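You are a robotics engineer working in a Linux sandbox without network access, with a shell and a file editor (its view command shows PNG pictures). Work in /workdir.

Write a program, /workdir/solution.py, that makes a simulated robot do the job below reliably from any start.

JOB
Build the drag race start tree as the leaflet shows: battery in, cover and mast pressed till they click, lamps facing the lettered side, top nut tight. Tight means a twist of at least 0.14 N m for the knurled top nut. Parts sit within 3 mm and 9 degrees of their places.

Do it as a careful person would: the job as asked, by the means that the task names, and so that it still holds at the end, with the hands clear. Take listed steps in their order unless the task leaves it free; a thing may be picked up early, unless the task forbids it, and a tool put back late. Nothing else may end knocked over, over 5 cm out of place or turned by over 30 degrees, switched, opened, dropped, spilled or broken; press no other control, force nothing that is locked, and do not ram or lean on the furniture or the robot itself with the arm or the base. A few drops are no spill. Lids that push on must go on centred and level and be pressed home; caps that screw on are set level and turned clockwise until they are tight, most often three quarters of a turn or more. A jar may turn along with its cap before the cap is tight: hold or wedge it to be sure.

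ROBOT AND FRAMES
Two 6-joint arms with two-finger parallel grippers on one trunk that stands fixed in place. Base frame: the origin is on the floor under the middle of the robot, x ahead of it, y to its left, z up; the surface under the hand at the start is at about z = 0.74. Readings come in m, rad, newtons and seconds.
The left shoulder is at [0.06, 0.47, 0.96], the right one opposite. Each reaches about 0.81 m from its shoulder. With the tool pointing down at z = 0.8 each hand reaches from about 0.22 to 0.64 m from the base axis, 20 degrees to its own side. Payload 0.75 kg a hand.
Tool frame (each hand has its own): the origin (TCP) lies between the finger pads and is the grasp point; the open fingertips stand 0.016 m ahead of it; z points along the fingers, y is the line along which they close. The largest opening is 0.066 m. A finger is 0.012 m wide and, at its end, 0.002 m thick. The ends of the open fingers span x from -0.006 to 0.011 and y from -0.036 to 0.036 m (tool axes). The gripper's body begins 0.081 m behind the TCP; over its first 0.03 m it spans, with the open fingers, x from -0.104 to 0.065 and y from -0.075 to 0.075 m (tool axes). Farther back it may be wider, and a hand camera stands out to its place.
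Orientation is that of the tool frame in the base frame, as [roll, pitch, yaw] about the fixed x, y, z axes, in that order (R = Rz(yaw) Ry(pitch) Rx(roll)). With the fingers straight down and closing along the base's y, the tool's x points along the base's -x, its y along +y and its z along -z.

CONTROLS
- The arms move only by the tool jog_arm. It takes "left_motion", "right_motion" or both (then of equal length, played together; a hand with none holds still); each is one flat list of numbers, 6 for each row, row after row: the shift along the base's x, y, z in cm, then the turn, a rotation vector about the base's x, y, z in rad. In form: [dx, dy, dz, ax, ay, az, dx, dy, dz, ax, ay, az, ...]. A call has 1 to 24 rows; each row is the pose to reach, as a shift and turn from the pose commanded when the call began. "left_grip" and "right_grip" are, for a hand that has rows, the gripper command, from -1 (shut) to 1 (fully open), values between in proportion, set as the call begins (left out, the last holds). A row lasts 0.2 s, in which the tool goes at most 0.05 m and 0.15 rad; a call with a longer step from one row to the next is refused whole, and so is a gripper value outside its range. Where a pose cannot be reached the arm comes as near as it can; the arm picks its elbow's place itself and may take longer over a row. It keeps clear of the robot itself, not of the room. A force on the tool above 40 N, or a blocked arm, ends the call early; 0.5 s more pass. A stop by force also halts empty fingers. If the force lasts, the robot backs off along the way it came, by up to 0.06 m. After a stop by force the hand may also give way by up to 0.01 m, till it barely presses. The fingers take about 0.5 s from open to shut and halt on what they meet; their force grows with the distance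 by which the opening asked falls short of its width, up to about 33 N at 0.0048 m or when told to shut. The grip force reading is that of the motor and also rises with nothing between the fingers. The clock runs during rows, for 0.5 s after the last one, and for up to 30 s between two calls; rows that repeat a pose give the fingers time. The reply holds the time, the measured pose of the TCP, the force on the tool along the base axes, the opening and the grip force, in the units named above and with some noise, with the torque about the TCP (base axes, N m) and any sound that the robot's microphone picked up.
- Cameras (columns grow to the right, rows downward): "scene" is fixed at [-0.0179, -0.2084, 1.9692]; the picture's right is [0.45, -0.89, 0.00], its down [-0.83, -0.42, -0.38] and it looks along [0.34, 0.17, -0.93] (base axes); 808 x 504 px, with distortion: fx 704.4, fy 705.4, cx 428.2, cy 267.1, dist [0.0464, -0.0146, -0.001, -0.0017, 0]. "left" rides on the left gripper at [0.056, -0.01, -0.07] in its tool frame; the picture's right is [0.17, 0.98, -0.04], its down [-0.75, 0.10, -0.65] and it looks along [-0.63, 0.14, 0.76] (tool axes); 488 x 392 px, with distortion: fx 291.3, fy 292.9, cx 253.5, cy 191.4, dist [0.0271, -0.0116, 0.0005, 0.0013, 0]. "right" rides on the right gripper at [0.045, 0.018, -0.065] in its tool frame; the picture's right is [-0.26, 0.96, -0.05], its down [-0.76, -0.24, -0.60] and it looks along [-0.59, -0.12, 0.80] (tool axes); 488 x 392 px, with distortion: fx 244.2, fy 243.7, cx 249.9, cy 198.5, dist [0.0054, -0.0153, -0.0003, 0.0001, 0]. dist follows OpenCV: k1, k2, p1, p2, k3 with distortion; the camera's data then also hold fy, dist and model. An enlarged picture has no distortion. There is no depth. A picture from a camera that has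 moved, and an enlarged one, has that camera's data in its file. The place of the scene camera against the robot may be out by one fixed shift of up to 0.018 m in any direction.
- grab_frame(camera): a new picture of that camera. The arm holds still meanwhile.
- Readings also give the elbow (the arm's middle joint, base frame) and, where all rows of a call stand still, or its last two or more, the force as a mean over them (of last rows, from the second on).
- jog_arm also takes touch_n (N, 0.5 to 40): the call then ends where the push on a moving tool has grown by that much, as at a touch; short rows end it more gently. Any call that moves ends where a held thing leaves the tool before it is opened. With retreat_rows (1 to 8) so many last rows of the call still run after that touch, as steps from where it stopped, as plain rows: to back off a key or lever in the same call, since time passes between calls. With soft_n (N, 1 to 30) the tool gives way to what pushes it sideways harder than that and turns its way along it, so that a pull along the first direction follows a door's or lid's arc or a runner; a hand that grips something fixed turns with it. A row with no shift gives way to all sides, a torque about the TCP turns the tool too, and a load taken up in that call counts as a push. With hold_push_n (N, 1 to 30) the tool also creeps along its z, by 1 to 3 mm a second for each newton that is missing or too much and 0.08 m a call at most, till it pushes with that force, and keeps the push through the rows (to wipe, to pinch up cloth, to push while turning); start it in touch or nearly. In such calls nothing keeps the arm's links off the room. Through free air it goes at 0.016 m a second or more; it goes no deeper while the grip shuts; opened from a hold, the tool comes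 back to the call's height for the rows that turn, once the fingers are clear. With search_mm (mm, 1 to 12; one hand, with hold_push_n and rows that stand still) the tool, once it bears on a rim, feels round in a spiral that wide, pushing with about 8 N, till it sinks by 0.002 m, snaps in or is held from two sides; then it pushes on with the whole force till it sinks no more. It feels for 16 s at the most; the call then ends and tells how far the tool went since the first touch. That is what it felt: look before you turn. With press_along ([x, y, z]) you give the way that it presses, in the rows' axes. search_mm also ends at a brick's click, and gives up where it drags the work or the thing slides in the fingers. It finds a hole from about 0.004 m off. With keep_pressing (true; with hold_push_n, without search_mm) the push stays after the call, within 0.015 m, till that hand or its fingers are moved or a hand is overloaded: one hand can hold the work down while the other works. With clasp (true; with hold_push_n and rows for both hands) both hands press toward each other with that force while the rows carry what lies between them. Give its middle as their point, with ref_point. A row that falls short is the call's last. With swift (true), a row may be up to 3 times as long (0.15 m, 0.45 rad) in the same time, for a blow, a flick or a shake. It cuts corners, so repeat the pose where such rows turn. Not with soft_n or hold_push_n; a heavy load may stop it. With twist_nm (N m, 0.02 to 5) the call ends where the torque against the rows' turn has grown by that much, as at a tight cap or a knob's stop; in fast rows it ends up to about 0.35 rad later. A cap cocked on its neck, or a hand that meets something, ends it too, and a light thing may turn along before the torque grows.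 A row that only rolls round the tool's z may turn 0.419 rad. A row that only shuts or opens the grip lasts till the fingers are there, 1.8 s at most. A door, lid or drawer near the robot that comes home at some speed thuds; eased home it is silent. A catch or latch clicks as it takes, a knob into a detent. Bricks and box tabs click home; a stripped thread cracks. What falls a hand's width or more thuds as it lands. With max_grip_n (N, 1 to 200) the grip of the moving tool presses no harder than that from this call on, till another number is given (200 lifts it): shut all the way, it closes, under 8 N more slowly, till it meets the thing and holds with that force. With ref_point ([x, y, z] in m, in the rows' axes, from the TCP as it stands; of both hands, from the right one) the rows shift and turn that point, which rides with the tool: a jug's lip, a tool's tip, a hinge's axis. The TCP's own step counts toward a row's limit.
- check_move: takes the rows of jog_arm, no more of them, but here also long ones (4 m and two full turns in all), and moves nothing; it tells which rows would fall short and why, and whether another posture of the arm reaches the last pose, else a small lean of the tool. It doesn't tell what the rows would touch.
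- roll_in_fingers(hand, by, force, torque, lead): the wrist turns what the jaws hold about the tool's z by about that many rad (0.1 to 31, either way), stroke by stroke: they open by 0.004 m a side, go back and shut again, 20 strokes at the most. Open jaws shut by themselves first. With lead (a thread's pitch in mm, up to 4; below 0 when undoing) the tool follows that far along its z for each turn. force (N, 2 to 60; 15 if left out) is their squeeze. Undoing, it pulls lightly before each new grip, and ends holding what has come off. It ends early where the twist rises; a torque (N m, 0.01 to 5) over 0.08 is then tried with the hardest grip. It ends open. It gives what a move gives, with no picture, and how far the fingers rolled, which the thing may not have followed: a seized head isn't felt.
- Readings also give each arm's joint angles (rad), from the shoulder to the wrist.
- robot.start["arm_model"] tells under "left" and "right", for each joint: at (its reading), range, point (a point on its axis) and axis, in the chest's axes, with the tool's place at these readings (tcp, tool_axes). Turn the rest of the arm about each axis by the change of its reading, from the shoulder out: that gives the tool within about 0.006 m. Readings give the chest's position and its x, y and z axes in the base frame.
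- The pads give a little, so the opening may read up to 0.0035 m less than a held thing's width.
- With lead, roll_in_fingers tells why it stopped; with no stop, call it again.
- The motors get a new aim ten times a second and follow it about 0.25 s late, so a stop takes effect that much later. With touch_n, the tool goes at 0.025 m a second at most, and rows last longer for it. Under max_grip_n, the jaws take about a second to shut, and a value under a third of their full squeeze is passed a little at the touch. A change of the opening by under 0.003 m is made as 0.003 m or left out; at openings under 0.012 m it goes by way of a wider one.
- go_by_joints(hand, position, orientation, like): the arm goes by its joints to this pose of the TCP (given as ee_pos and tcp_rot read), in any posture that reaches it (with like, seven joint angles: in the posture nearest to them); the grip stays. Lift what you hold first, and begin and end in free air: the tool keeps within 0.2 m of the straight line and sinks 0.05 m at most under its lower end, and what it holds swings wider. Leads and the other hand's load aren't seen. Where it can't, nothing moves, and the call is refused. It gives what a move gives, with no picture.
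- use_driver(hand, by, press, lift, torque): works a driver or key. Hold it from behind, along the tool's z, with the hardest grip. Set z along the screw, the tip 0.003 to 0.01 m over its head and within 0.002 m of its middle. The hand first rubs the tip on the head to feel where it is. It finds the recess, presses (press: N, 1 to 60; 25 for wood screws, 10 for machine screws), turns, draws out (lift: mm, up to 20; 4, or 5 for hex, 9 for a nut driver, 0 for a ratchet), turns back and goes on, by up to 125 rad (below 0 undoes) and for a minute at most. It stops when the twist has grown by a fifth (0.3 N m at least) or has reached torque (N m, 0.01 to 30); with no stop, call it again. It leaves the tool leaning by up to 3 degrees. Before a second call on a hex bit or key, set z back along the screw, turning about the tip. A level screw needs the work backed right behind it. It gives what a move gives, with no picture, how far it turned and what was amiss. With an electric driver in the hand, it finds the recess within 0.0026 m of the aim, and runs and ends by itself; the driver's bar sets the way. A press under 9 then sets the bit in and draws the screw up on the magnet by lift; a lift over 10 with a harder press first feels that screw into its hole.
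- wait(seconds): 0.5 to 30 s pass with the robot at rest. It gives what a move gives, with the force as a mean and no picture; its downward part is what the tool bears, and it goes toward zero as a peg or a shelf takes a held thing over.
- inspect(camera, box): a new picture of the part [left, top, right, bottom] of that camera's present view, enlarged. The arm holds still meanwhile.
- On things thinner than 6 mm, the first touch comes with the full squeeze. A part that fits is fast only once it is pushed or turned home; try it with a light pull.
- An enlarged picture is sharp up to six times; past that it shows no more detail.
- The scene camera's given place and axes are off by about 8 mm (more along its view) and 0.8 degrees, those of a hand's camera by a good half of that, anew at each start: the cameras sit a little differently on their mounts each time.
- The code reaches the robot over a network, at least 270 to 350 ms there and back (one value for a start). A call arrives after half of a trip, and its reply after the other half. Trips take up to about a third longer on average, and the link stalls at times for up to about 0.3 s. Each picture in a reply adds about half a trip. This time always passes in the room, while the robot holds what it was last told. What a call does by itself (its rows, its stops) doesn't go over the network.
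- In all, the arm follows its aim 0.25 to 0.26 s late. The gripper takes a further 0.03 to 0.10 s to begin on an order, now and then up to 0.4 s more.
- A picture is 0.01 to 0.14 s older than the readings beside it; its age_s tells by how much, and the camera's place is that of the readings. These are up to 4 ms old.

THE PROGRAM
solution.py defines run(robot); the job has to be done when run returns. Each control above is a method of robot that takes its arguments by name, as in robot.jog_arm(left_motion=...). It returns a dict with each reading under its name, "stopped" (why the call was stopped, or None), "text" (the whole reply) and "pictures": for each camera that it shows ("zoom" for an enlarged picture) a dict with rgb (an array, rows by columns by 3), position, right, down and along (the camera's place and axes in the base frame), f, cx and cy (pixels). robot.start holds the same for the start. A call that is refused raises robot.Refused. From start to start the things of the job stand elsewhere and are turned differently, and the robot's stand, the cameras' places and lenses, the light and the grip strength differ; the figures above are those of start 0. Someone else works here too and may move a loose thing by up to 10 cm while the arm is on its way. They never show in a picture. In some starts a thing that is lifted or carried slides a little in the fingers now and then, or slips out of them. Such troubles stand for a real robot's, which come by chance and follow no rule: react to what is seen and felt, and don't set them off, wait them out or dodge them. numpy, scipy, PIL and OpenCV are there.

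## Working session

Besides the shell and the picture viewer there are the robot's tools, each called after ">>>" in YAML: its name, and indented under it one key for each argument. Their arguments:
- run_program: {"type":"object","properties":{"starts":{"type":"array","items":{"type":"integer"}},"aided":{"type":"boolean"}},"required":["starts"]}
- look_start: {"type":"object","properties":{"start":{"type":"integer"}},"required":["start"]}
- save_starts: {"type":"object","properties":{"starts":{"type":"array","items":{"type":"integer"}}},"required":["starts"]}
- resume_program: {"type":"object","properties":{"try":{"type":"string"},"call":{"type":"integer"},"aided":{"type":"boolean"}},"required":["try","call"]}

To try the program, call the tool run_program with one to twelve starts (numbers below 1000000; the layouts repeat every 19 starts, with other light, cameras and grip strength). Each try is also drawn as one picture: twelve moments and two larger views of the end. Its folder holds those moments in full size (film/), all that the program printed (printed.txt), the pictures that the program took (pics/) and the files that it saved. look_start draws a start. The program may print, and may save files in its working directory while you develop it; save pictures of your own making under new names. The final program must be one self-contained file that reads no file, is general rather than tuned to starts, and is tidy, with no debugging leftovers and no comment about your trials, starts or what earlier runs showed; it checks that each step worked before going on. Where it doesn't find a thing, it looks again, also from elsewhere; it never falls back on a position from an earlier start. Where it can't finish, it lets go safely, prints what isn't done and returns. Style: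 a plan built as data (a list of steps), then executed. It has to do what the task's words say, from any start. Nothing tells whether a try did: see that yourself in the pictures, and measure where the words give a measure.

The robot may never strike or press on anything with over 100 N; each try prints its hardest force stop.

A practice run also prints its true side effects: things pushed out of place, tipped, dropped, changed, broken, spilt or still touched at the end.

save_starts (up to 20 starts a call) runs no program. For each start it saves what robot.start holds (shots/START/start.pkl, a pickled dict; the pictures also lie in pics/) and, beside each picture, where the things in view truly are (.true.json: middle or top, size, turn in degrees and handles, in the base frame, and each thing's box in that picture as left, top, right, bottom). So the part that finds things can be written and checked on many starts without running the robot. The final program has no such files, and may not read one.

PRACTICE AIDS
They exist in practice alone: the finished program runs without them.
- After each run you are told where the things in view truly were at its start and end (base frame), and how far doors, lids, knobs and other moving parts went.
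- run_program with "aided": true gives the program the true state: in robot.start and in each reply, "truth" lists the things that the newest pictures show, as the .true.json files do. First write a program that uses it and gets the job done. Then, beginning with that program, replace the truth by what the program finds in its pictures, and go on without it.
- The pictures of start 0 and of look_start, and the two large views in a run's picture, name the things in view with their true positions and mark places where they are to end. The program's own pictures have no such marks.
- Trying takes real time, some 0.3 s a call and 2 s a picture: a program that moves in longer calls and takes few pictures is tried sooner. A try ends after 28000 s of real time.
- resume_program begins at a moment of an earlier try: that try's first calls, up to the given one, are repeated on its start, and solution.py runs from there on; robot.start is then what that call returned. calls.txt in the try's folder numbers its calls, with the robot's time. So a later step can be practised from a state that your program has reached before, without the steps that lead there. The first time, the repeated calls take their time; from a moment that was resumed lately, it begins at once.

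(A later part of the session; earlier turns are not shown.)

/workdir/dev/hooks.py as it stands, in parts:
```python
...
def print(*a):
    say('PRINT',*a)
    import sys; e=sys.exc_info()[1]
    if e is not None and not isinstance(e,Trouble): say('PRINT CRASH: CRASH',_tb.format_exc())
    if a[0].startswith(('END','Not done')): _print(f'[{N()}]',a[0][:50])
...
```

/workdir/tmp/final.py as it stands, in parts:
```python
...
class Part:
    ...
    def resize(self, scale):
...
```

```bash
cd /workdir && cat src/e_arm.py
```

```text
# ---------------------------------------------------------------- the arms

HALF_PLAY = np.array([5.0, 11.5, 7.5, 2.5, 2.5, 4.5]) * 1e-3     # each joint's friction band, rad
RUN_UP = np.array([8, 7, 9, 8, -16, 14]) * 1e-3                  # and its last stretch of way to a fine position
STIFFNESS = np.array([43.0, 265.0, 227.0, 78.0, 37.0, 10.4])     # of each joint's servo, N m/rad
MOST_LAG = 0.035                                                 # of a joint behind its command in free air, rad
MOVING = [0, 1, 3, 4, 5, 6]                                      # the six real joints among the seven read
TIP = np.array([3.4, 0.0, 15.5]) * MM                            # middle between the fingertips, tool frame
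FULL_WIDTH = 66 * MM
CAMERA_SLACK = (6 * MM,) * 3 + (0.008,) * 3 + (FIXED,)


class Trouble(Exception):
    """A step did not work out as planned."""


class Chain:
    """Closed-form kinematics of one arm: a waist, two links and a three-axis wrist."""

    def __init__(self, model, chest):
        points, tcp = apply(chest, model["point"]), apply(chest, model["tcp"])
        self.shoulder = points[1]
        self.upper, self.fore = norm(points[3] - points[1]), norm(points[5] - points[3])
        self.hand = norm(tcp - points[5])
        q = self.joints(frame(np.array(model["tool_axes"]).T, tcp))
        axes = gap(self.tool(q), self.tool(q + 0.01 * np.eye(6)))[:, 3:]
        self.signs = np.sign((axes * np.array(model["axis"])[MOVING]).sum(1))
        self.zero = q - self.signs * np.array(model["at"])[MOVING]
        self.limits = np.sort([self.angles(ends) for ends in np.array(model["range"]).T], axis=0).T

    def angles(self, readings):
        return self.signs * readings[MOVING] + self.zero

    @staticmethod
    def _swing(about_z, about_y):
        cz, sz, cy, sy = np.cos(about_z), np.sin(about_z), np.cos(about_y), np.sin(about_y)
        return np.stack([cz * cy, -sz, cz * sy, sz * cy, cz, sz * sy, -sy, 0 * sy, cy], -1).reshape(cz.shape + (3, 3))

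    def links(self, q):
        """Elbow, wrist and tool pose for one set of joint angles or for an array of sets."""
        fore = self._swing(q[..., 0], q[..., 1] + q[..., 2])
        elbow = self.shoulder + self.upper * self._swing(q[..., 0], q[..., 1])[..., 2]
        wrist = elbow + self.fore * fore[..., 2]
        tool = np.zeros(q.shape[:-1] + (4, 4)) + np.eye(4)
        tool[..., :3, :3] = fore @ self._swing(q[..., 3], q[..., 4]) @ self._swing(q[..., 5], 0 * q[..., 5])
        tool[..., :3, 3] = wrist + self.hand * tool[..., :3, 2]
        return elbow, wrist, tool

    def tool(self, q):
        return self.links(q)[2]

    def joints(self, tool):
        """Joint angles for tool poses; out of reach, the elbow comes out straight."""
        to = tool[..., :3, 3] - self.hand * tool[..., :3, 2] - self.shoulder
        bend = (norm(to) ** 2 - self.upper ** 2 - self.fore ** 2) / (2 * self.upper * self.fore)
        elbow = np.arccos(np.clip(bend, -1, 1))
        waist = np.arctan2(to[..., 1], to[..., 0])
        shoulder = np.arctan2(norm(to[..., :2]), to[..., 2]) - np.arctan2(
            self.fore * np.sin(elbow), self.upper + self.fore * np.cos(elbow))
        rest = np.swapaxes(self._swing(waist, shoulder + elbow), -1, -2) @ tool[..., :3, :3]
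        return np.stack([waist, shoulder, elbow, np.arctan2(rest[..., 1, 2], rest[..., 0, 2]),
                         np.arccos(np.clip(rest[..., 2, 2], -1, 1)),
                         np.arctan2(rest[..., 2, 1], -rest[..., 2, 0])], -1)

    @staticmethod
    def burden(q):
        """How much of its greatest load by gravity each joint bears."""
        level, plumb = np.sin(q[..., 1] + q[..., 2]), np.cos(q[..., 1] + q[..., 2])
        roll, pitch = q[..., 3], q[..., 4]
        elbow = level + 0.25 * (level * np.cos(pitch) + plumb * np.cos(roll) * np.sin(pitch))
        return np.stack([0 * roll, 0.6 * np.sin(q[..., 1]) + 0.4 * elbow, elbow, -level * np.sin(roll) * np.sin(pitch),
                         plumb * np.sin(pitch) + level * np.cos(roll) * np.cos(pitch), 0 * roll], -1)


class Calibration:
    """Where the tool truly is over the mat for given joint readings, learned from the hand's pictures."""

    SPREAD = np.r_[[0.015] * 3, 0.008, 0.008, 0.04,      # the robot's stand
                   [0.001] * 3, 0.008, 0.008, 0.04,      # the tool on the wrist
                   FIXED, [0.03] * 4, FIXED,             # the joints' zeros
                   FIXED, [0.02] * 4, FIXED]             # the joints' give under gravity
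    NOISE = np.r_[[0.7 * MM] * 3, [0.003] * 3]

    def __init__(self, chain, stand):
        self.chain, self.stand = chain, stand
        self.values = np.zeros(len(self.SPREAD))
        self.doubt = np.diag(self.SPREAD ** 2)
        self.touch_up = np.eye(4)
        self.samples = []

    def _ends(self, values):
        pivot = shift(*self.chain.shoulder)
        return nudged(self.stand @ pivot, values[:6]) @ inverse(pivot), nudged(self.touch_up, values[6:12])

    def links(self, q, values=None):
        values = self.values if values is None else values
        stand, mount = self._ends(values)
        elbow, wrist, tool = self.chain.links(q + values[12:18] + values[18:] * self.chain.burden(q))
        return apply(stand, elbow), apply(stand, wrist), stand @ tool @ mount

    def tool(self, q, values=None):
        return self.links(q, values)[2]

    def joints(self, tool):
        stand, mount = self._ends(self.values)
        true = self.chain.joints(inverse(stand) @ tool @ inverse(mount))
        q = true
        for _ in range(3):
            q = true - self.values[12:18] - self.values[18:] * self.chain.burden(q)
        return q

    def _slopes(self, q):
        here = self.tool(q)
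        return np.stack([gap(here, self.tool(q, self.values + step)) for step in 1e-5 * np.eye(len(self.values))], -1) / 1e-5

    def uncertainty(self, q):
        slopes = self._slopes(q)[:2]
        return float(np.sqrt(np.trace(slopes @ self.doubt @ slopes.T)))

    def learn(self, q, tool):
        self.samples = [sample for sample in self.samples if norm(sample[0] - q) > 0.05] + [(q, tool)]
        angles, tools = map(np.array, zip(*self.samples))
        self.touch_up = np.eye(4)
        for leeway in (1e3, 4.0, 4.0):
            miss = gap(self.tool(angles), tools) / self.NOISE
            trust = 1 / np.sqrt(1 + (norm(miss)[:, None] / leeway) ** 2)
            slopes = (self._slopes(angles) * (trust / self.NOISE)[..., None]).reshape(-1, len(self.values))
            self.doubt = np.linalg.inv(slopes.T @ slopes + np.diag(self.SPREAD ** -2))
            self.values += self.doubt @ (slopes.T @ (trust * miss).ravel() - self.values / self.SPREAD ** 2)
        self.touch_up = inverse(self.tool(q)) @ tool


class Link:
    """The line to the robot: keeps the newest readings and what the microphone has heard."""

    def __init__(self, robot):
        self.robot, self.start, self.readings = robot, robot.start, robot.start
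        self.clicks = 0

    def call(self, control, **arguments):
        try:
            reply = getattr(self.robot, control)(**arguments)
        except self.robot.Refused as refusal:
            raise Trouble(f"{control} was refused: {refusal}") from refusal
        if "left_ee_pos" in reply:
            self.readings = reply
        self.clicks += any(sound in reply["text"].partition("heard")[2] for sound in ("snap", "click"))
        return reply

    def picture(self, camera, pose, points=None):
        """The camera's whole view, or an enlargement of the part that shows the points."""
        whole = View(self.start["pictures"][camera])
        whole.pose = pose
        low, high = np.zeros(2), whole.size
        if points is not None:
            pixels = np.clip(whole.project(points), 0, whole.size)
            size = whole.size * np.clip((np.ptp(pixels, axis=0) / whole.size).max() * 1.15, 1 / 6, 1)
            low = np.clip((pixels.min(0) + pixels.max(0) - size) / 2, 0, whole.size - size)
            high = low + size
        view = View(self.call("inspect", camera=camera, box=np.r_[low, high].astype(int).tolist())["pictures"]["zoom"])
        view.pose = pose
        return view


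class Arm:
    """One arm: its readings, its hand camera, and moves that allow for the joints' sag and friction."""

    SAG = np.array([0.0, 0.026, 0.010, 0.004, 0.008, 0.0])

    def __init__(self, link, name):
        self.link, self.name = link, name
        self.chain = Chain(link.start["arm_model"][name], shift(*link.start["chest position"]))
        self.calibration = Calibration(self.chain, np.eye(4))
        self.mount = inverse(self.chain.tool(self.q)) @ View(link.start["pictures"][name]).given
        self.mount_known = False
        self.load = np.eye(4)          # the pose of what it holds, in the tool frame
        self.side = np.zeros(6)        # where in its friction band each joint's command lies, -1 to 1
        self.bias = np.zeros(6)
        self.aim = self._commands(self.q, self.side)

    def reading(self, what):
        return np.asarray(self.link.readings[f"{self.name}_{what}"], float)

    @property
    def q(self):
        return self.chain.angles(self.reading("joint angles"))

    @property
    def pose(self):
        return self.calibration.tool(self.q)

    @property
    def width(self):
        return float(self.reading("width"))

    @property
    def shoulder(self):
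        return apply(self.calibration.stand, self.chain.shoulder)

    def picture(self, points=None):
        return self.link.picture(self.name, self.pose @ self.mount, points)

    def _commands(self, q, side):
        return q - self.SAG * self.chain.burden(q) + self.bias + side * HALF_PLAY

    def _levers(self, point):
        """How a point that rides with the tool moves with each joint."""
        tools = self.calibration.tool(self.q + 1e-5 * np.eye(6)) @ shift(*point)
        return (tools[:, :3, 3] - apply(self.pose, point)) / 1e-5

    def send(self, commands, width=None, **options):
        """Play rows of joint commands."""
        if width is not None:
            options[f"{self.name}_grip"] = float(np.clip(2 * width / FULL_WIDTH - 1, -1, 1))
        commands = np.clip(np.unwrap([self.aim, *commands], axis=0)[1:], *self.chain.limits.T)
        for batch in np.array_split(commands, -(-len(commands) // 24)):
            rows = gap(self.chain.tool(self.aim), self.chain.tool(batch)) * (100, 100, 100, 1, 1, 1)
            reply = self.link.call("jog_arm", **{f"{self.name}_motion": rows.round(5).ravel().tolist()}, **options)
            self.aim = batch[-1]
            if reply["stopped"]:
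                self.resume()
                raise Trouble(f"the {self.name} arm was stopped: {reply['stopped']}")

    def resume(self):
        """Take up the command anew after the robot has changed it by itself."""
        self.side, self.bias = np.zeros(6), np.zeros(6)
        self.aim = self._commands(self.q, self.side)

    def grip(self, width, rows=1):
        self.send([self.aim] * rows, width)

    def _relearn(self, start):
        """After a move in free air, what is left between command and reading is the joints' own lag."""
        lead = self.aim - self._commands(self.q, 0)
        moved = ((self.q - start) * self.side > 0.001) | (np.abs(self.q - start) > 0.03)
        self.side = np.where(moved & (np.abs(self.side) > 0.99), self.side, np.clip(lead / HALF_PLAY, -1, 1))
        self.bias = np.clip(self.bias + lead - self.side * HALF_PLAY, -MOST_LAG, MOST_LAG)

    def follow(self, path, width=None):
        """Run through joint readings, a row each."""
        start = last = self.q
        commands = []
        for q in path:
            self.side = np.clip(self.side + (q - last) / 0.0007, -1, 1)
            commands.append(self._commands(q, self.side))
            last = q
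        self.send(commands + commands[-1:] * 2, width)
        self._relearn(start)

    def line(self, goal, step, start=None):
        """Joint readings along the straight way to a tool pose."""
        start = self.pose if start is None else start
        way = gap(start, goal)
        rows = int(max(norm(way[:3]) / step, norm(way[3:]) / min(8 * step, 0.1))) + 1
        return self.calibration.joints(np.array([nudged(start, way * (row + 1) / rows) for row in range(rows)]))

    def arc(self, start, end):
        """Joint readings along the way by the joints between two postures, easing in and out."""
        rows = 2
        while True:
            share = np.linspace(0, 1, rows + 1)
            path = start + np.outer(share - 0.04 * np.sin(2 * np.pi * share), end - start)
            steps = gap(self.chain.tool(path[:-1]), self.chain.tool(path[1:]))
            if norm(steps[:, :3]).max() < 0.03 and norm(steps[:, 3:]).max() < 0.11:
                return path[1:]
            rows += 1 + rows // 8

    def glide(self, goal, step=8 * MM):
        self.follow(self.line(goal, step))

    def rub(self, goal, force, point):
        """Glide slowly to a pose while a point that rides with the tool pushes with a force."""
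        path, give = self.line(goal, MM), self._levers(point) @ force / STIFFNESS
        self.side = np.clip((path[-1] - self.q) / 0.01 + give / HALF_PLAY, -1, 1)
        commands = self._commands(path, self.side) + give
        self.send([*commands, commands[-1], commands[-1]])

    def _shifted(self, way):
        """The command moved without any turn, which is the finest move that the arm has."""
        return self.chain.joints(shift(*way @ self.calibration.stand[:3, :3]) @ self.chain.tool(self.aim))

    def _level(self, command, like):
        """The command with its wrist set so that the tool points as in another."""
        way = self.chain.links(command)[1] - self.chain.links(like)[1]
        return self.chain.joints(shift(*way) @ self.chain.tool(like))

    def home_in(self, goal, point=TIP, within=0.5 * MM):
        """Set the tool in free air; False if it bears on something instead.

        Every joint comes in from the same side each time, so that its lag repeats.
        """
        self.side = np.sign(RUN_UP)
        command = self._commands(self.calibration.joints(goal), self.side)
        for attempt in range(12):
            back = command - RUN_UP - 2.6 * self.side * HALF_PLAY
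            self.send([(self.aim + back) / 2, back, back, command - RUN_UP,
                       *(self._level(command - RUN_UP * share, command) for share in (0.65, 0.3, 0, 0))])
            if self.reading("ft_force")[2] > 10:
                return False
            lead = command - self._commands(self.q, self.side)
            self.bias = np.clip(self.bias + lead / min(attempt + 1, 4), -MOST_LAG, MOST_LAG)
            miss = gap(self.pose @ shift(*point), goal @ shift(*point)) / (1 + 0.06 * attempt)
            if norm(miss[:2]) < within and abs(miss[2]) < 2 * MM and np.abs(miss[3:] / (2, 2, 1)).max() < 0.006:
                break
            command = self._commands(self.calibration.joints(goal), self.side)
        return True

    def lower(self, depth, step=2 * MM):
        """Go straight down from where home_in has set the tool."""
        rows = [self._shifted(-UP * down) for down in np.linspace(0, depth, 2 + int(abs(depth) / step))[1:]]
        self.send(rows + rows[-1:])

    def sink_to(self, height):
        for _ in range(2):
            if self.pose[2, 3] > height + 0.8 * MM:
                self.lower(self.pose[2, 3] - height, 3 * MM)

    def press(self, *forces, point=TIP):
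        """Push with each of these forces in turn on what the tool bears against."""
        q, levers, rows = self.q, self._levers(point), [self.aim]
        for force in forces:
            give = levers @ force / STIFFNESS
            self.side = np.clip(give / HALF_PLAY * 4, -1, 1)
            goal = self._commands(q, self.side) + give
            rows += list(np.linspace(rows[-1], goal, 2 + int(norm(goal - rows[-1]) / 0.015))[1:])
        self.send(rows[1:] + rows[-1:] * 2)

    def drag(self, way):
        """Draw a thing that is too heavy to lift over the table, learning the force that this takes."""
        start, force = self.pose, 3 * UP + 2 * unit(way)
        for _ in range(20 + int(norm(way) / (8 * MM))):
            done = (self.pose - start)[:3, 3] @ unit(way)
            if done > norm(way) - 3 * MM:
                return
            goal = shift(*unit(way) * min(done + 12 * MM, norm(way) + 3 * MM)) @ start
            q = self.calibration.joints(goal)
            self.side = np.clip((q - self.q) / 0.005, -1, 1)
            command = self._commands(q, self.side) + self._levers(TIP) @ force / STIFFNESS
            self.send([*np.linspace(self.aim, command, 4)[1:], command])
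            force[:2] += 150 * (goal - self.pose)[:2, 3]
            if norm(force) > 25:
                break
        raise Trouble("what the hand holds does not slide")

    def roll(self, angle):
        """Turn the wrist's last joint alone."""
        self.send(self.aim + np.outer(np.linspace(0, angle, 4)[1:], np.eye(6)[5]))
```

```bash
cd /workdir && python3 - <<'EOF'
import cv2,numpy as np
d='runs/038_start284/pics/'
rows=[]
for ids in ((511,531,563,597,633),(512,532,564,598,634)):
    r=[]
    for i in ids:
        im=cv2.resize(cv2.imread(d+f'{i}_zoom.png'),(390,313)); cv2.putText(im,str(i),(5,20),0,0.7,(0,0,255),2); r.append(im)
    rows.append(np.hstack(r))
cv2.imwrite('tmp/m284.png',np.vstack(rows))
EOF
tail -25 dev/hooks.py
```

```text
    if not _IN[0] and b.bench.held is not None and hasattr(b,'twin') and b.bench.base.pose is not None:
        g=gap(b.over_seat(0),s.pose@s.load)
        if norm(g[:2])<0.02 and c!='press 0': say('    ',c,mmr(g),'F',s.reading('ft_force'),'w %.1f'%(s.width*1000))
    elif c.startswith('press') and int(c[6:])>9: say('    ',c,np.round((apply(s.pose,TIP)-b.over_seat(0)[:3,3])*1000,1),'F',s.reading('ft_force'),'w %.1f'%(s.width*1000))
_wrap(Arm,'rub',lambda s,r,c,*a,**k:_sl(s,r,'rub'))
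_wrap(Arm,'lower',_sl,lambda s,*a,**k:'lower')
_wrap(Arm,'press',_sl,lambda s,f,*a,**k:'WIGGLE' if a else 'press %d'%-f[2])
_wrap(Builder,'__init__',before=lambda s,*a:_B.__setitem__(0,s))
_co=carry_out
def carry_out(b,step):
    say('=====',step.task,'t=%.0f'%b.link.readings['time']); _ST[N()]=_state(); return _co(b,step)
_run=run
def run(robot):
    _OUT[0]=open('trace.txt','w'); _R[0]=R=_Rec(robot); t0=_time.time()
    try:
        if RESUME:
            d,R.n0=RESUME; R.start=_pk.load(open(f'/workdir/runs/{d}/start.pkl','rb')); plan=make_plan()
            b=Builder(R,[s.part for s in plan if s.part]); _restore(b,_pk.load(open(f'/workdir/runs/{d}/states.pkl','rb'))[R.n0])
            L=_pk.load(open(f'/workdir/runs/{d}/log.pkl','rb')); b.link.readings=robot.start if 'left_ee_pos' in robot.start else [r for _,_,r in L[:R.n0+1] if 'left_ee_pos' in r][-1]
            experiment(b,plan)
        else: _run(R)
    except Exception: say(_tb.format_exc()); raise
    finally:
        print('END real %.0f s cpu %.0f s'%(_time.time()-t0,_time.process_time()),'pics',sum(n=='inspect' for n,_,_ in R.log))
        _pk.dump(R.log,open('log.pkl','wb')); _pk.dump(_ST,open('states.pkl','wb')); _pk.dump(R.start,open('start.pkl','wb'))
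```

View /workdir/tmp/m284.png

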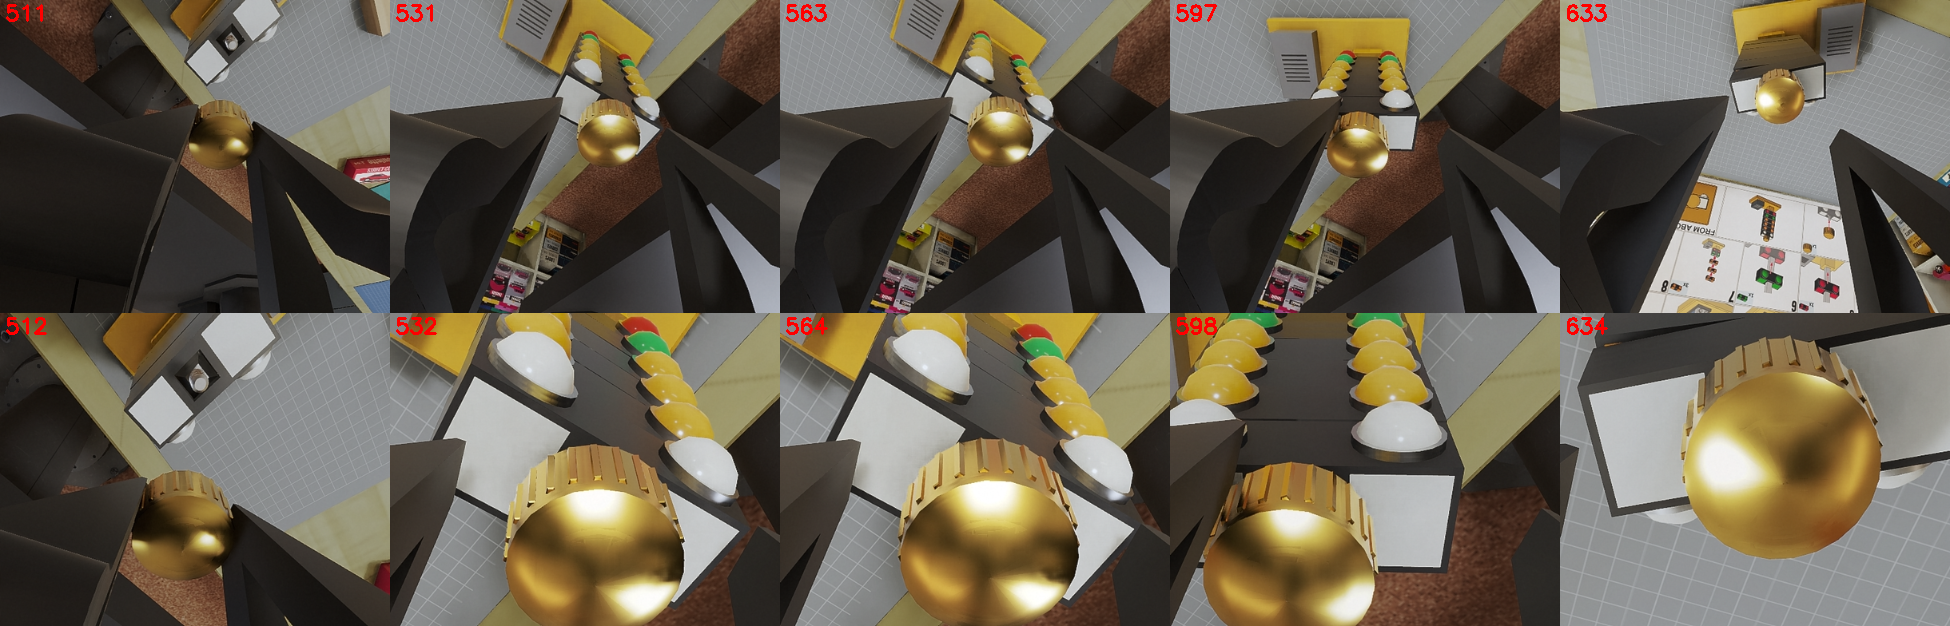

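```bash
cd /workdir && cat > dev/probe.py <<'EOF'
import numpy as np
def run(robot):
    s=robot.start
    for k in ('ee_pos','tcp_rot','ft_force','moment','width','grip_force','joint angles'): print(k,s['left_'+k],end='; ')
    print()
    r=robot.inspect(camera='left',box=[0,0,488,392])
    for t in r.get('truth',[]):
        if any(w in t['name'] for w in ('base','white','nut')): print(t['name'],t['centre'],t['yaw'],t['tilt'],t.get('foot_top_z'))
EOF
cp dev/probe.py solution.py
```

```text
(no output)
```

>>> resume_program:
  try: "038_start284"
  call: 515
  aided: true

```text
start 284: the program ran to its end; ended at 1375 s after 1 calls; force stops 1, the hardest at 40 N; side effects: none; picture: runs/039_start284/film.png
truly, at the start (base frame, m): start tree base middle [0.469, -0.006, 0.755], turned 2.0 degrees; block battery middle [0.393, 0.171, 0.745], turned -153.0 degrees; red lamp pod middle [0.386, -0.091, 0.747], turned 29.0 degrees; green lamp pod middle [0.455, 0.123, 0.747], turned -68.0 degrees; amber lamp pod middle [0.5, 0.277, 0.747], turned -107.0 degrees; amber lamp pod middle [0.328, -0.231, 0.746], turned 159.0 degrees; amber lamp pod middle [0.511, 0.078, 0.747], turned 63.0 degrees; white lamp pod middle [0.353, 0.252, 0.747], turned 132.0 degrees; battery cover middle [0.343, 0.076, 0.748], turned -155.0 degrees; square mast middle [0.485, -0.127, 0.818], turned -95.0 degrees; knurled top nut middle [0.341, 0.139, 0.746], turned 23.0 degrees; boxed car middle [0.403, -0.359, 0.749], turned -33.0 degrees; start tree leaflet middle [0.683, 0.018, 0.868], turned -94.0 degrees; flat teal box left front ear middle [0.334, -0.437, 0.737], turned to -0.0 degrees (shut 90.0, open 0.0)
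truly, at the end (base frame, m): start tree base middle [0.374, -0.014, 0.755], turned 2.0 degrees; block battery middle [0.412, -0.012, 0.764], turned 2.0 degrees; red lamp pod middle [0.345, -0.019, 0.783], turned 2.0 degrees; green lamp pod middle [0.345, -0.019, 0.803], turned 2.0 degrees; amber lamp pod middle [0.345, -0.018, 0.864], turned 2.0 degrees; amber lamp pod middle [0.345, -0.018, 0.824], turned 2.0 degrees; amber lamp pod middle [0.345, -0.018, 0.844], turned 2.0 degrees; white lamp pod middle [0.345, -0.018, 0.884], turned 2.0 degrees; battery cover middle [0.412, -0.013, 0.765], turned 2.0 degrees; knurled top nut middle [0.345, -0.015, 0.909], turned -127.0 degrees; start tree leaflet middle [0.683, 0.018, 0.868], turned -94.0 degrees; flat teal box right front ear middle [0.317, -0.632, 0.737], turned to -0.0 degrees (shut 90.0, open 0.0); boxed car middle [0.403, -0.359, 0.749], turned -33.0 degrees; boxed car middle [0.39, -0.741, 0.749], turned -5.0 degrees; flat teal box inner wall middle [0.278, -0.53, 0.737], turned to 0.0 degrees (shut 90.0, open 0.0); flat teal box wall top middle [0.303, -0.532, 0.737], turned to -0.0 degrees (shut 90.0, open 0.0)
truly, parts that move: flat teal box left front ear turns from 90 (shut) to 0 (open) degrees: -0 at the start, -0 to -0 on the way, -0 at the end; flat teal box right side turns from 90 (shut) to 0 (open) degrees: 0 at the start, 0 to 0 on the way, 0 at the end; flat teal box right back ear turns from 90 (shut) to 0 (open) degrees: 0 at the start, 0 to 0 on the way, 0 at the end; flat teal box back wall turns from 90 (shut) to 0 (open) degrees: -0 at the start, -0 to -0 on the way, -0 at the end; flat teal box right front ear turns from 90 (shut) to 0 (open) degrees: -0 at the start, -0 to -0 on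 the way, -0 at the end; flat teal box inner wall turns from 90 (shut) to 0 (open) degrees: 0 at the start, 0 to 0 on the way, 0 at the end; flat teal box wall top turns from 90 (shut) to 0 (open) degrees: -0 at the start, -0 to -0 on the way, -0 at the end; flat teal box front wall turns from 90 (shut) to 0 (open) degrees: -0 at the start, -0 to -0 on the way, -0 at the end
ee_pos [0.3456, -0.013, 0.918]; tcp_rot [3.11, 0.011, -1.316]; ft_force [-3.8, 4.1, 1.1]; moment [0.08, 0.12, 0.1]; width 0.0459; grip_force 0.1; joint angles [1.028, 0.85, 0.0, 0.705, 0.028, 1.604, 2.854]; 
start tree base [0.374, -0.014, 0.755] 2.0 0 [0.737, 0.773]
white lamp pod [0.345, -0.018, 0.884] 2.0 0 [0.874, 0.894]
knurled top nut [0.345, -0.015, 0.909] -127.0 0 [0.9, 0.919]
```

>>> resume_program:
  try: "038_start284"
  call: 538
  aided: true

```text
start 284: the program ran to its end; ended at 1408 s after 1 calls; force stops 0; side effects: none; picture: runs/040_start284/film.png
truly, at the start (base frame, m): start tree base middle [0.469, -0.006, 0.755], turned 2.0 degrees; block battery middle [0.393, 0.171, 0.745], turned -153.0 degrees; red lamp pod middle [0.386, -0.091, 0.747], turned 29.0 degrees; green lamp pod middle [0.455, 0.123, 0.747], turned -68.0 degrees; amber lamp pod middle [0.5, 0.277, 0.747], turned -107.0 degrees; amber lamp pod middle [0.328, -0.231, 0.746], turned 159.0 degrees; amber lamp pod middle [0.511, 0.078, 0.747], turned 63.0 degrees; white lamp pod middle [0.353, 0.252, 0.747], turned 132.0 degrees; battery cover middle [0.343, 0.076, 0.748], turned -155.0 degrees; square mast middle [0.485, -0.127, 0.818], turned -95.0 degrees; knurled top nut middle [0.341, 0.139, 0.746], turned 23.0 degrees; boxed car middle [0.403, -0.359, 0.749], turned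 -33.0 degrees; start tree leaflet middle [0.683, 0.018, 0.868], turned -94.0 degrees; flat teal box left front ear middle [0.334, -0.437, 0.737], turned to -0.0 degrees (shut 90.0, open 0.0)
truly, at the end (base frame, m): start tree base middle [0.374, -0.014, 0.755], turned 2.0 degrees; red lamp pod middle [0.345, -0.019, 0.783], turned 2.0 degrees; green lamp pod middle [0.345, -0.019, 0.803], turned 2.0 degrees; amber lamp pod middle [0.345, -0.018, 0.864], turned 2.0 degrees; amber lamp pod middle [0.345, -0.018, 0.824], turned 2.0 degrees; amber lamp pod middle [0.345, -0.018, 0.844], turned 2.0 degrees; white lamp pod middle [0.345, -0.019, 0.884], turned 2.0 degrees; battery cover middle [0.412, -0.013, 0.765], turned 2.0 degrees; knurled top nut middle [0.345, -0.015, 0.908], turned -86.0 degrees; start tree leaflet middle [0.683, 0.018, 0.868], turned -94.0 degrees; flat teal box right front ear middle [0.317, -0.632, 0.737], turned to -0.0 degrees (shut 90.0, open 0.0); boxed car middle [0.403, -0.359, 0.749], turned -33.0 degrees; boxed car middle [0.39, -0.741, 0.749], turned -5.0 degrees; flat teal box inner wall middle [0.278, -0.53, 0.737], turned to 0.0 degrees (shut 90.0, open 0.0); flat teal box wall top middle [0.303, -0.532, 0.737], turned to -0.0 degrees (shut 90.0, open 0.0); flat teal box front wall middle [0.327, -0.535, 0.737], turned to -0.0 degrees (shut 90.0, open 0.0)
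truly, parts that move: flat teal box left front ear turns from 90 (shut) to 0 (open) degrees: -0 at the start, -0 to -0 on the way, -0 at the end; flat teal box right front ear turns from 90 (shut) to 0 (open) degrees: -0 at the start, -0 to -0 on the way, -0 at the end; flat teal box inner wall turns from 90 (shut) to 0 (open) degrees: 0 at the start, 0 to 0 on the way, 0 at the end; flat teal box wall top turns from 90 (shut) to 0 (open) degrees: -0 at the start, -0 to -0 on the way, -0 at the end; flat teal box front wall turns from 90 (shut) to 0 (open) degrees: -0 at the start, -0 to -0 on the way, -0 at the end
ee_pos [0.3448, -0.0133, 0.9157]; tcp_rot [3.115, 0.028, -0.731]; ft_force [-0.9, 0.9, -1.2]; moment [0.01, -0.06, -0.03]; width 0.0462; grip_force 0.0; joint angles [1.026, 0.85, 0.0, 0.716, 0.033, 1.595, -2.847]; 
start tree base [0.374, -0.014, 0.755] 2.0 0 [0.737, 0.773]
white lamp pod [0.345, -0.019, 0.884] 2.0 0 [0.874, 0.894]
knurled top nut [0.345, -0.015, 0.908] -86.0 0 [0.899, 0.918]
```

>>> resume_program:
  try: "038_start284"
  call: 540
  aided: true

```text
start 284: the program ran to its end; ended at 1418 s after 1 calls; force stops 0; side effects: tree lamp is still touched; picture: runs/041_start284/film.png
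truly, at the start (base frame, m): start tree base middle [0.469, -0.006, 0.755], turned 2.0 degrees; block battery middle [0.393, 0.171, 0.745], turned -153.0 degrees; red lamp pod middle [0.386, -0.091, 0.747], turned 29.0 degrees; green lamp pod middle [0.455, 0.123, 0.747], turned -68.0 degrees; amber lamp pod middle [0.5, 0.277, 0.747], turned -107.0 degrees; amber lamp pod middle [0.328, -0.231, 0.746], turned 159.0 degrees; amber lamp pod middle [0.511, 0.078, 0.747], turned 63.0 degrees; white lamp pod middle [0.353, 0.252, 0.747], turned 132.0 degrees; battery cover middle [0.343, 0.076, 0.748], turned -155.0 degrees; square mast middle [0.485, -0.127, 0.818], turned -95.0 degrees; knurled top nut middle [0.341, 0.139, 0.746], turned 23.0 degrees; boxed car middle [0.403, -0.359, 0.749], turned -33.0 degrees; start tree leaflet middle [0.683, 0.018, 0.868], turned -94.0 degrees; flat teal box left front ear middle [0.334, -0.437, 0.737], turned to -0.0 degrees (shut 90.0, open 0.0)
truly, at the end (base frame, m): start tree base middle [0.377, 0.003, 0.76], turned 24.0 degrees; red lamp pod middle [0.351, -0.007, 0.788], turned 24.0 degrees; green lamp pod middle [0.35, -0.005, 0.808], turned 24.0 degrees; amber lamp pod middle [0.346, 0.003, 0.868], turned 24.0 degrees; amber lamp pod middle [0.348, -0.002, 0.828], turned 23.0 degrees; amber lamp pod middle [0.347, 0.0, 0.848], turned 23.0 degrees; white lamp pod middle [0.345, 0.005, 0.888], turned 28.0 degrees; battery cover middle [0.412, 0.02, 0.77], turned 24.0 degrees; knurled top nut middle [0.342, 0.011, 0.911], turned -65.0 degrees; start tree leaflet middle [0.683, 0.018, 0.868], turned -94.0 degrees; flat teal box right front ear middle [0.317, -0.632, 0.737], turned to -0.0 degrees (shut 90.0,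 open 0.0); boxed car middle [0.403, -0.359, 0.749], turned -33.0 degrees; boxed car middle [0.39, -0.741, 0.749], turned -5.0 degrees; flat teal box inner wall middle [0.278, -0.53, 0.737], turned to 0.0 degrees (shut 90.0, open 0.0); flat teal box wall top middle [0.303, -0.532, 0.737], turned to -0.0 degrees (shut 90.0, open 0.0); flat teal box front wall middle [0.327, -0.535, 0.737], turned to -0.0 degrees (shut 90.0, open 0.0)
truly, parts that move: flat teal box left front ear turns from 90 (shut) to 0 (open) degrees: -0 at the start, -0 to -0 on the way, -0 at the end; flat teal box right front ear turns from 90 (shut) to 0 (open) degrees: -0 at the start, -0 to -0 on the way, -0 at the end; flat teal box inner wall turns from 90 (shut) to 0 (open) degrees: 0 at the start, 0 to 0 on the way, 0 at the end; flat teal box wall top turns from 90 (shut) to 0 (open) degrees: -0 at the start, -0 to -0 on the way, -0 at the end; flat teal box front wall turns from 90 (shut) to 0 (open) degrees: -0 at the start, -0 to -0 on the way, -0 at the end
ee_pos [0.3465, -0.0151, 0.9131]; tcp_rot [-3.117, -0.008, 2.259]; ft_force [4.8, -7.9, -0.7]; moment [-0.13, -0.07, -0.15]; width 0.0449; grip_force 0.1; joint angles [1.028, 0.846, 0.0, 0.728, 0.026, 1.571, 0.145]; 
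start tree base [0.377, 0.003, 0.76] 24.0 8 [0.736, 0.783]
white lamp pod [0.345, 0.005, 0.888] 28.0 8 [0.876, 0.9]
knurled top nut [0.342, 0.011, 0.911] -65.0 8 [0.9, 0.923]
```

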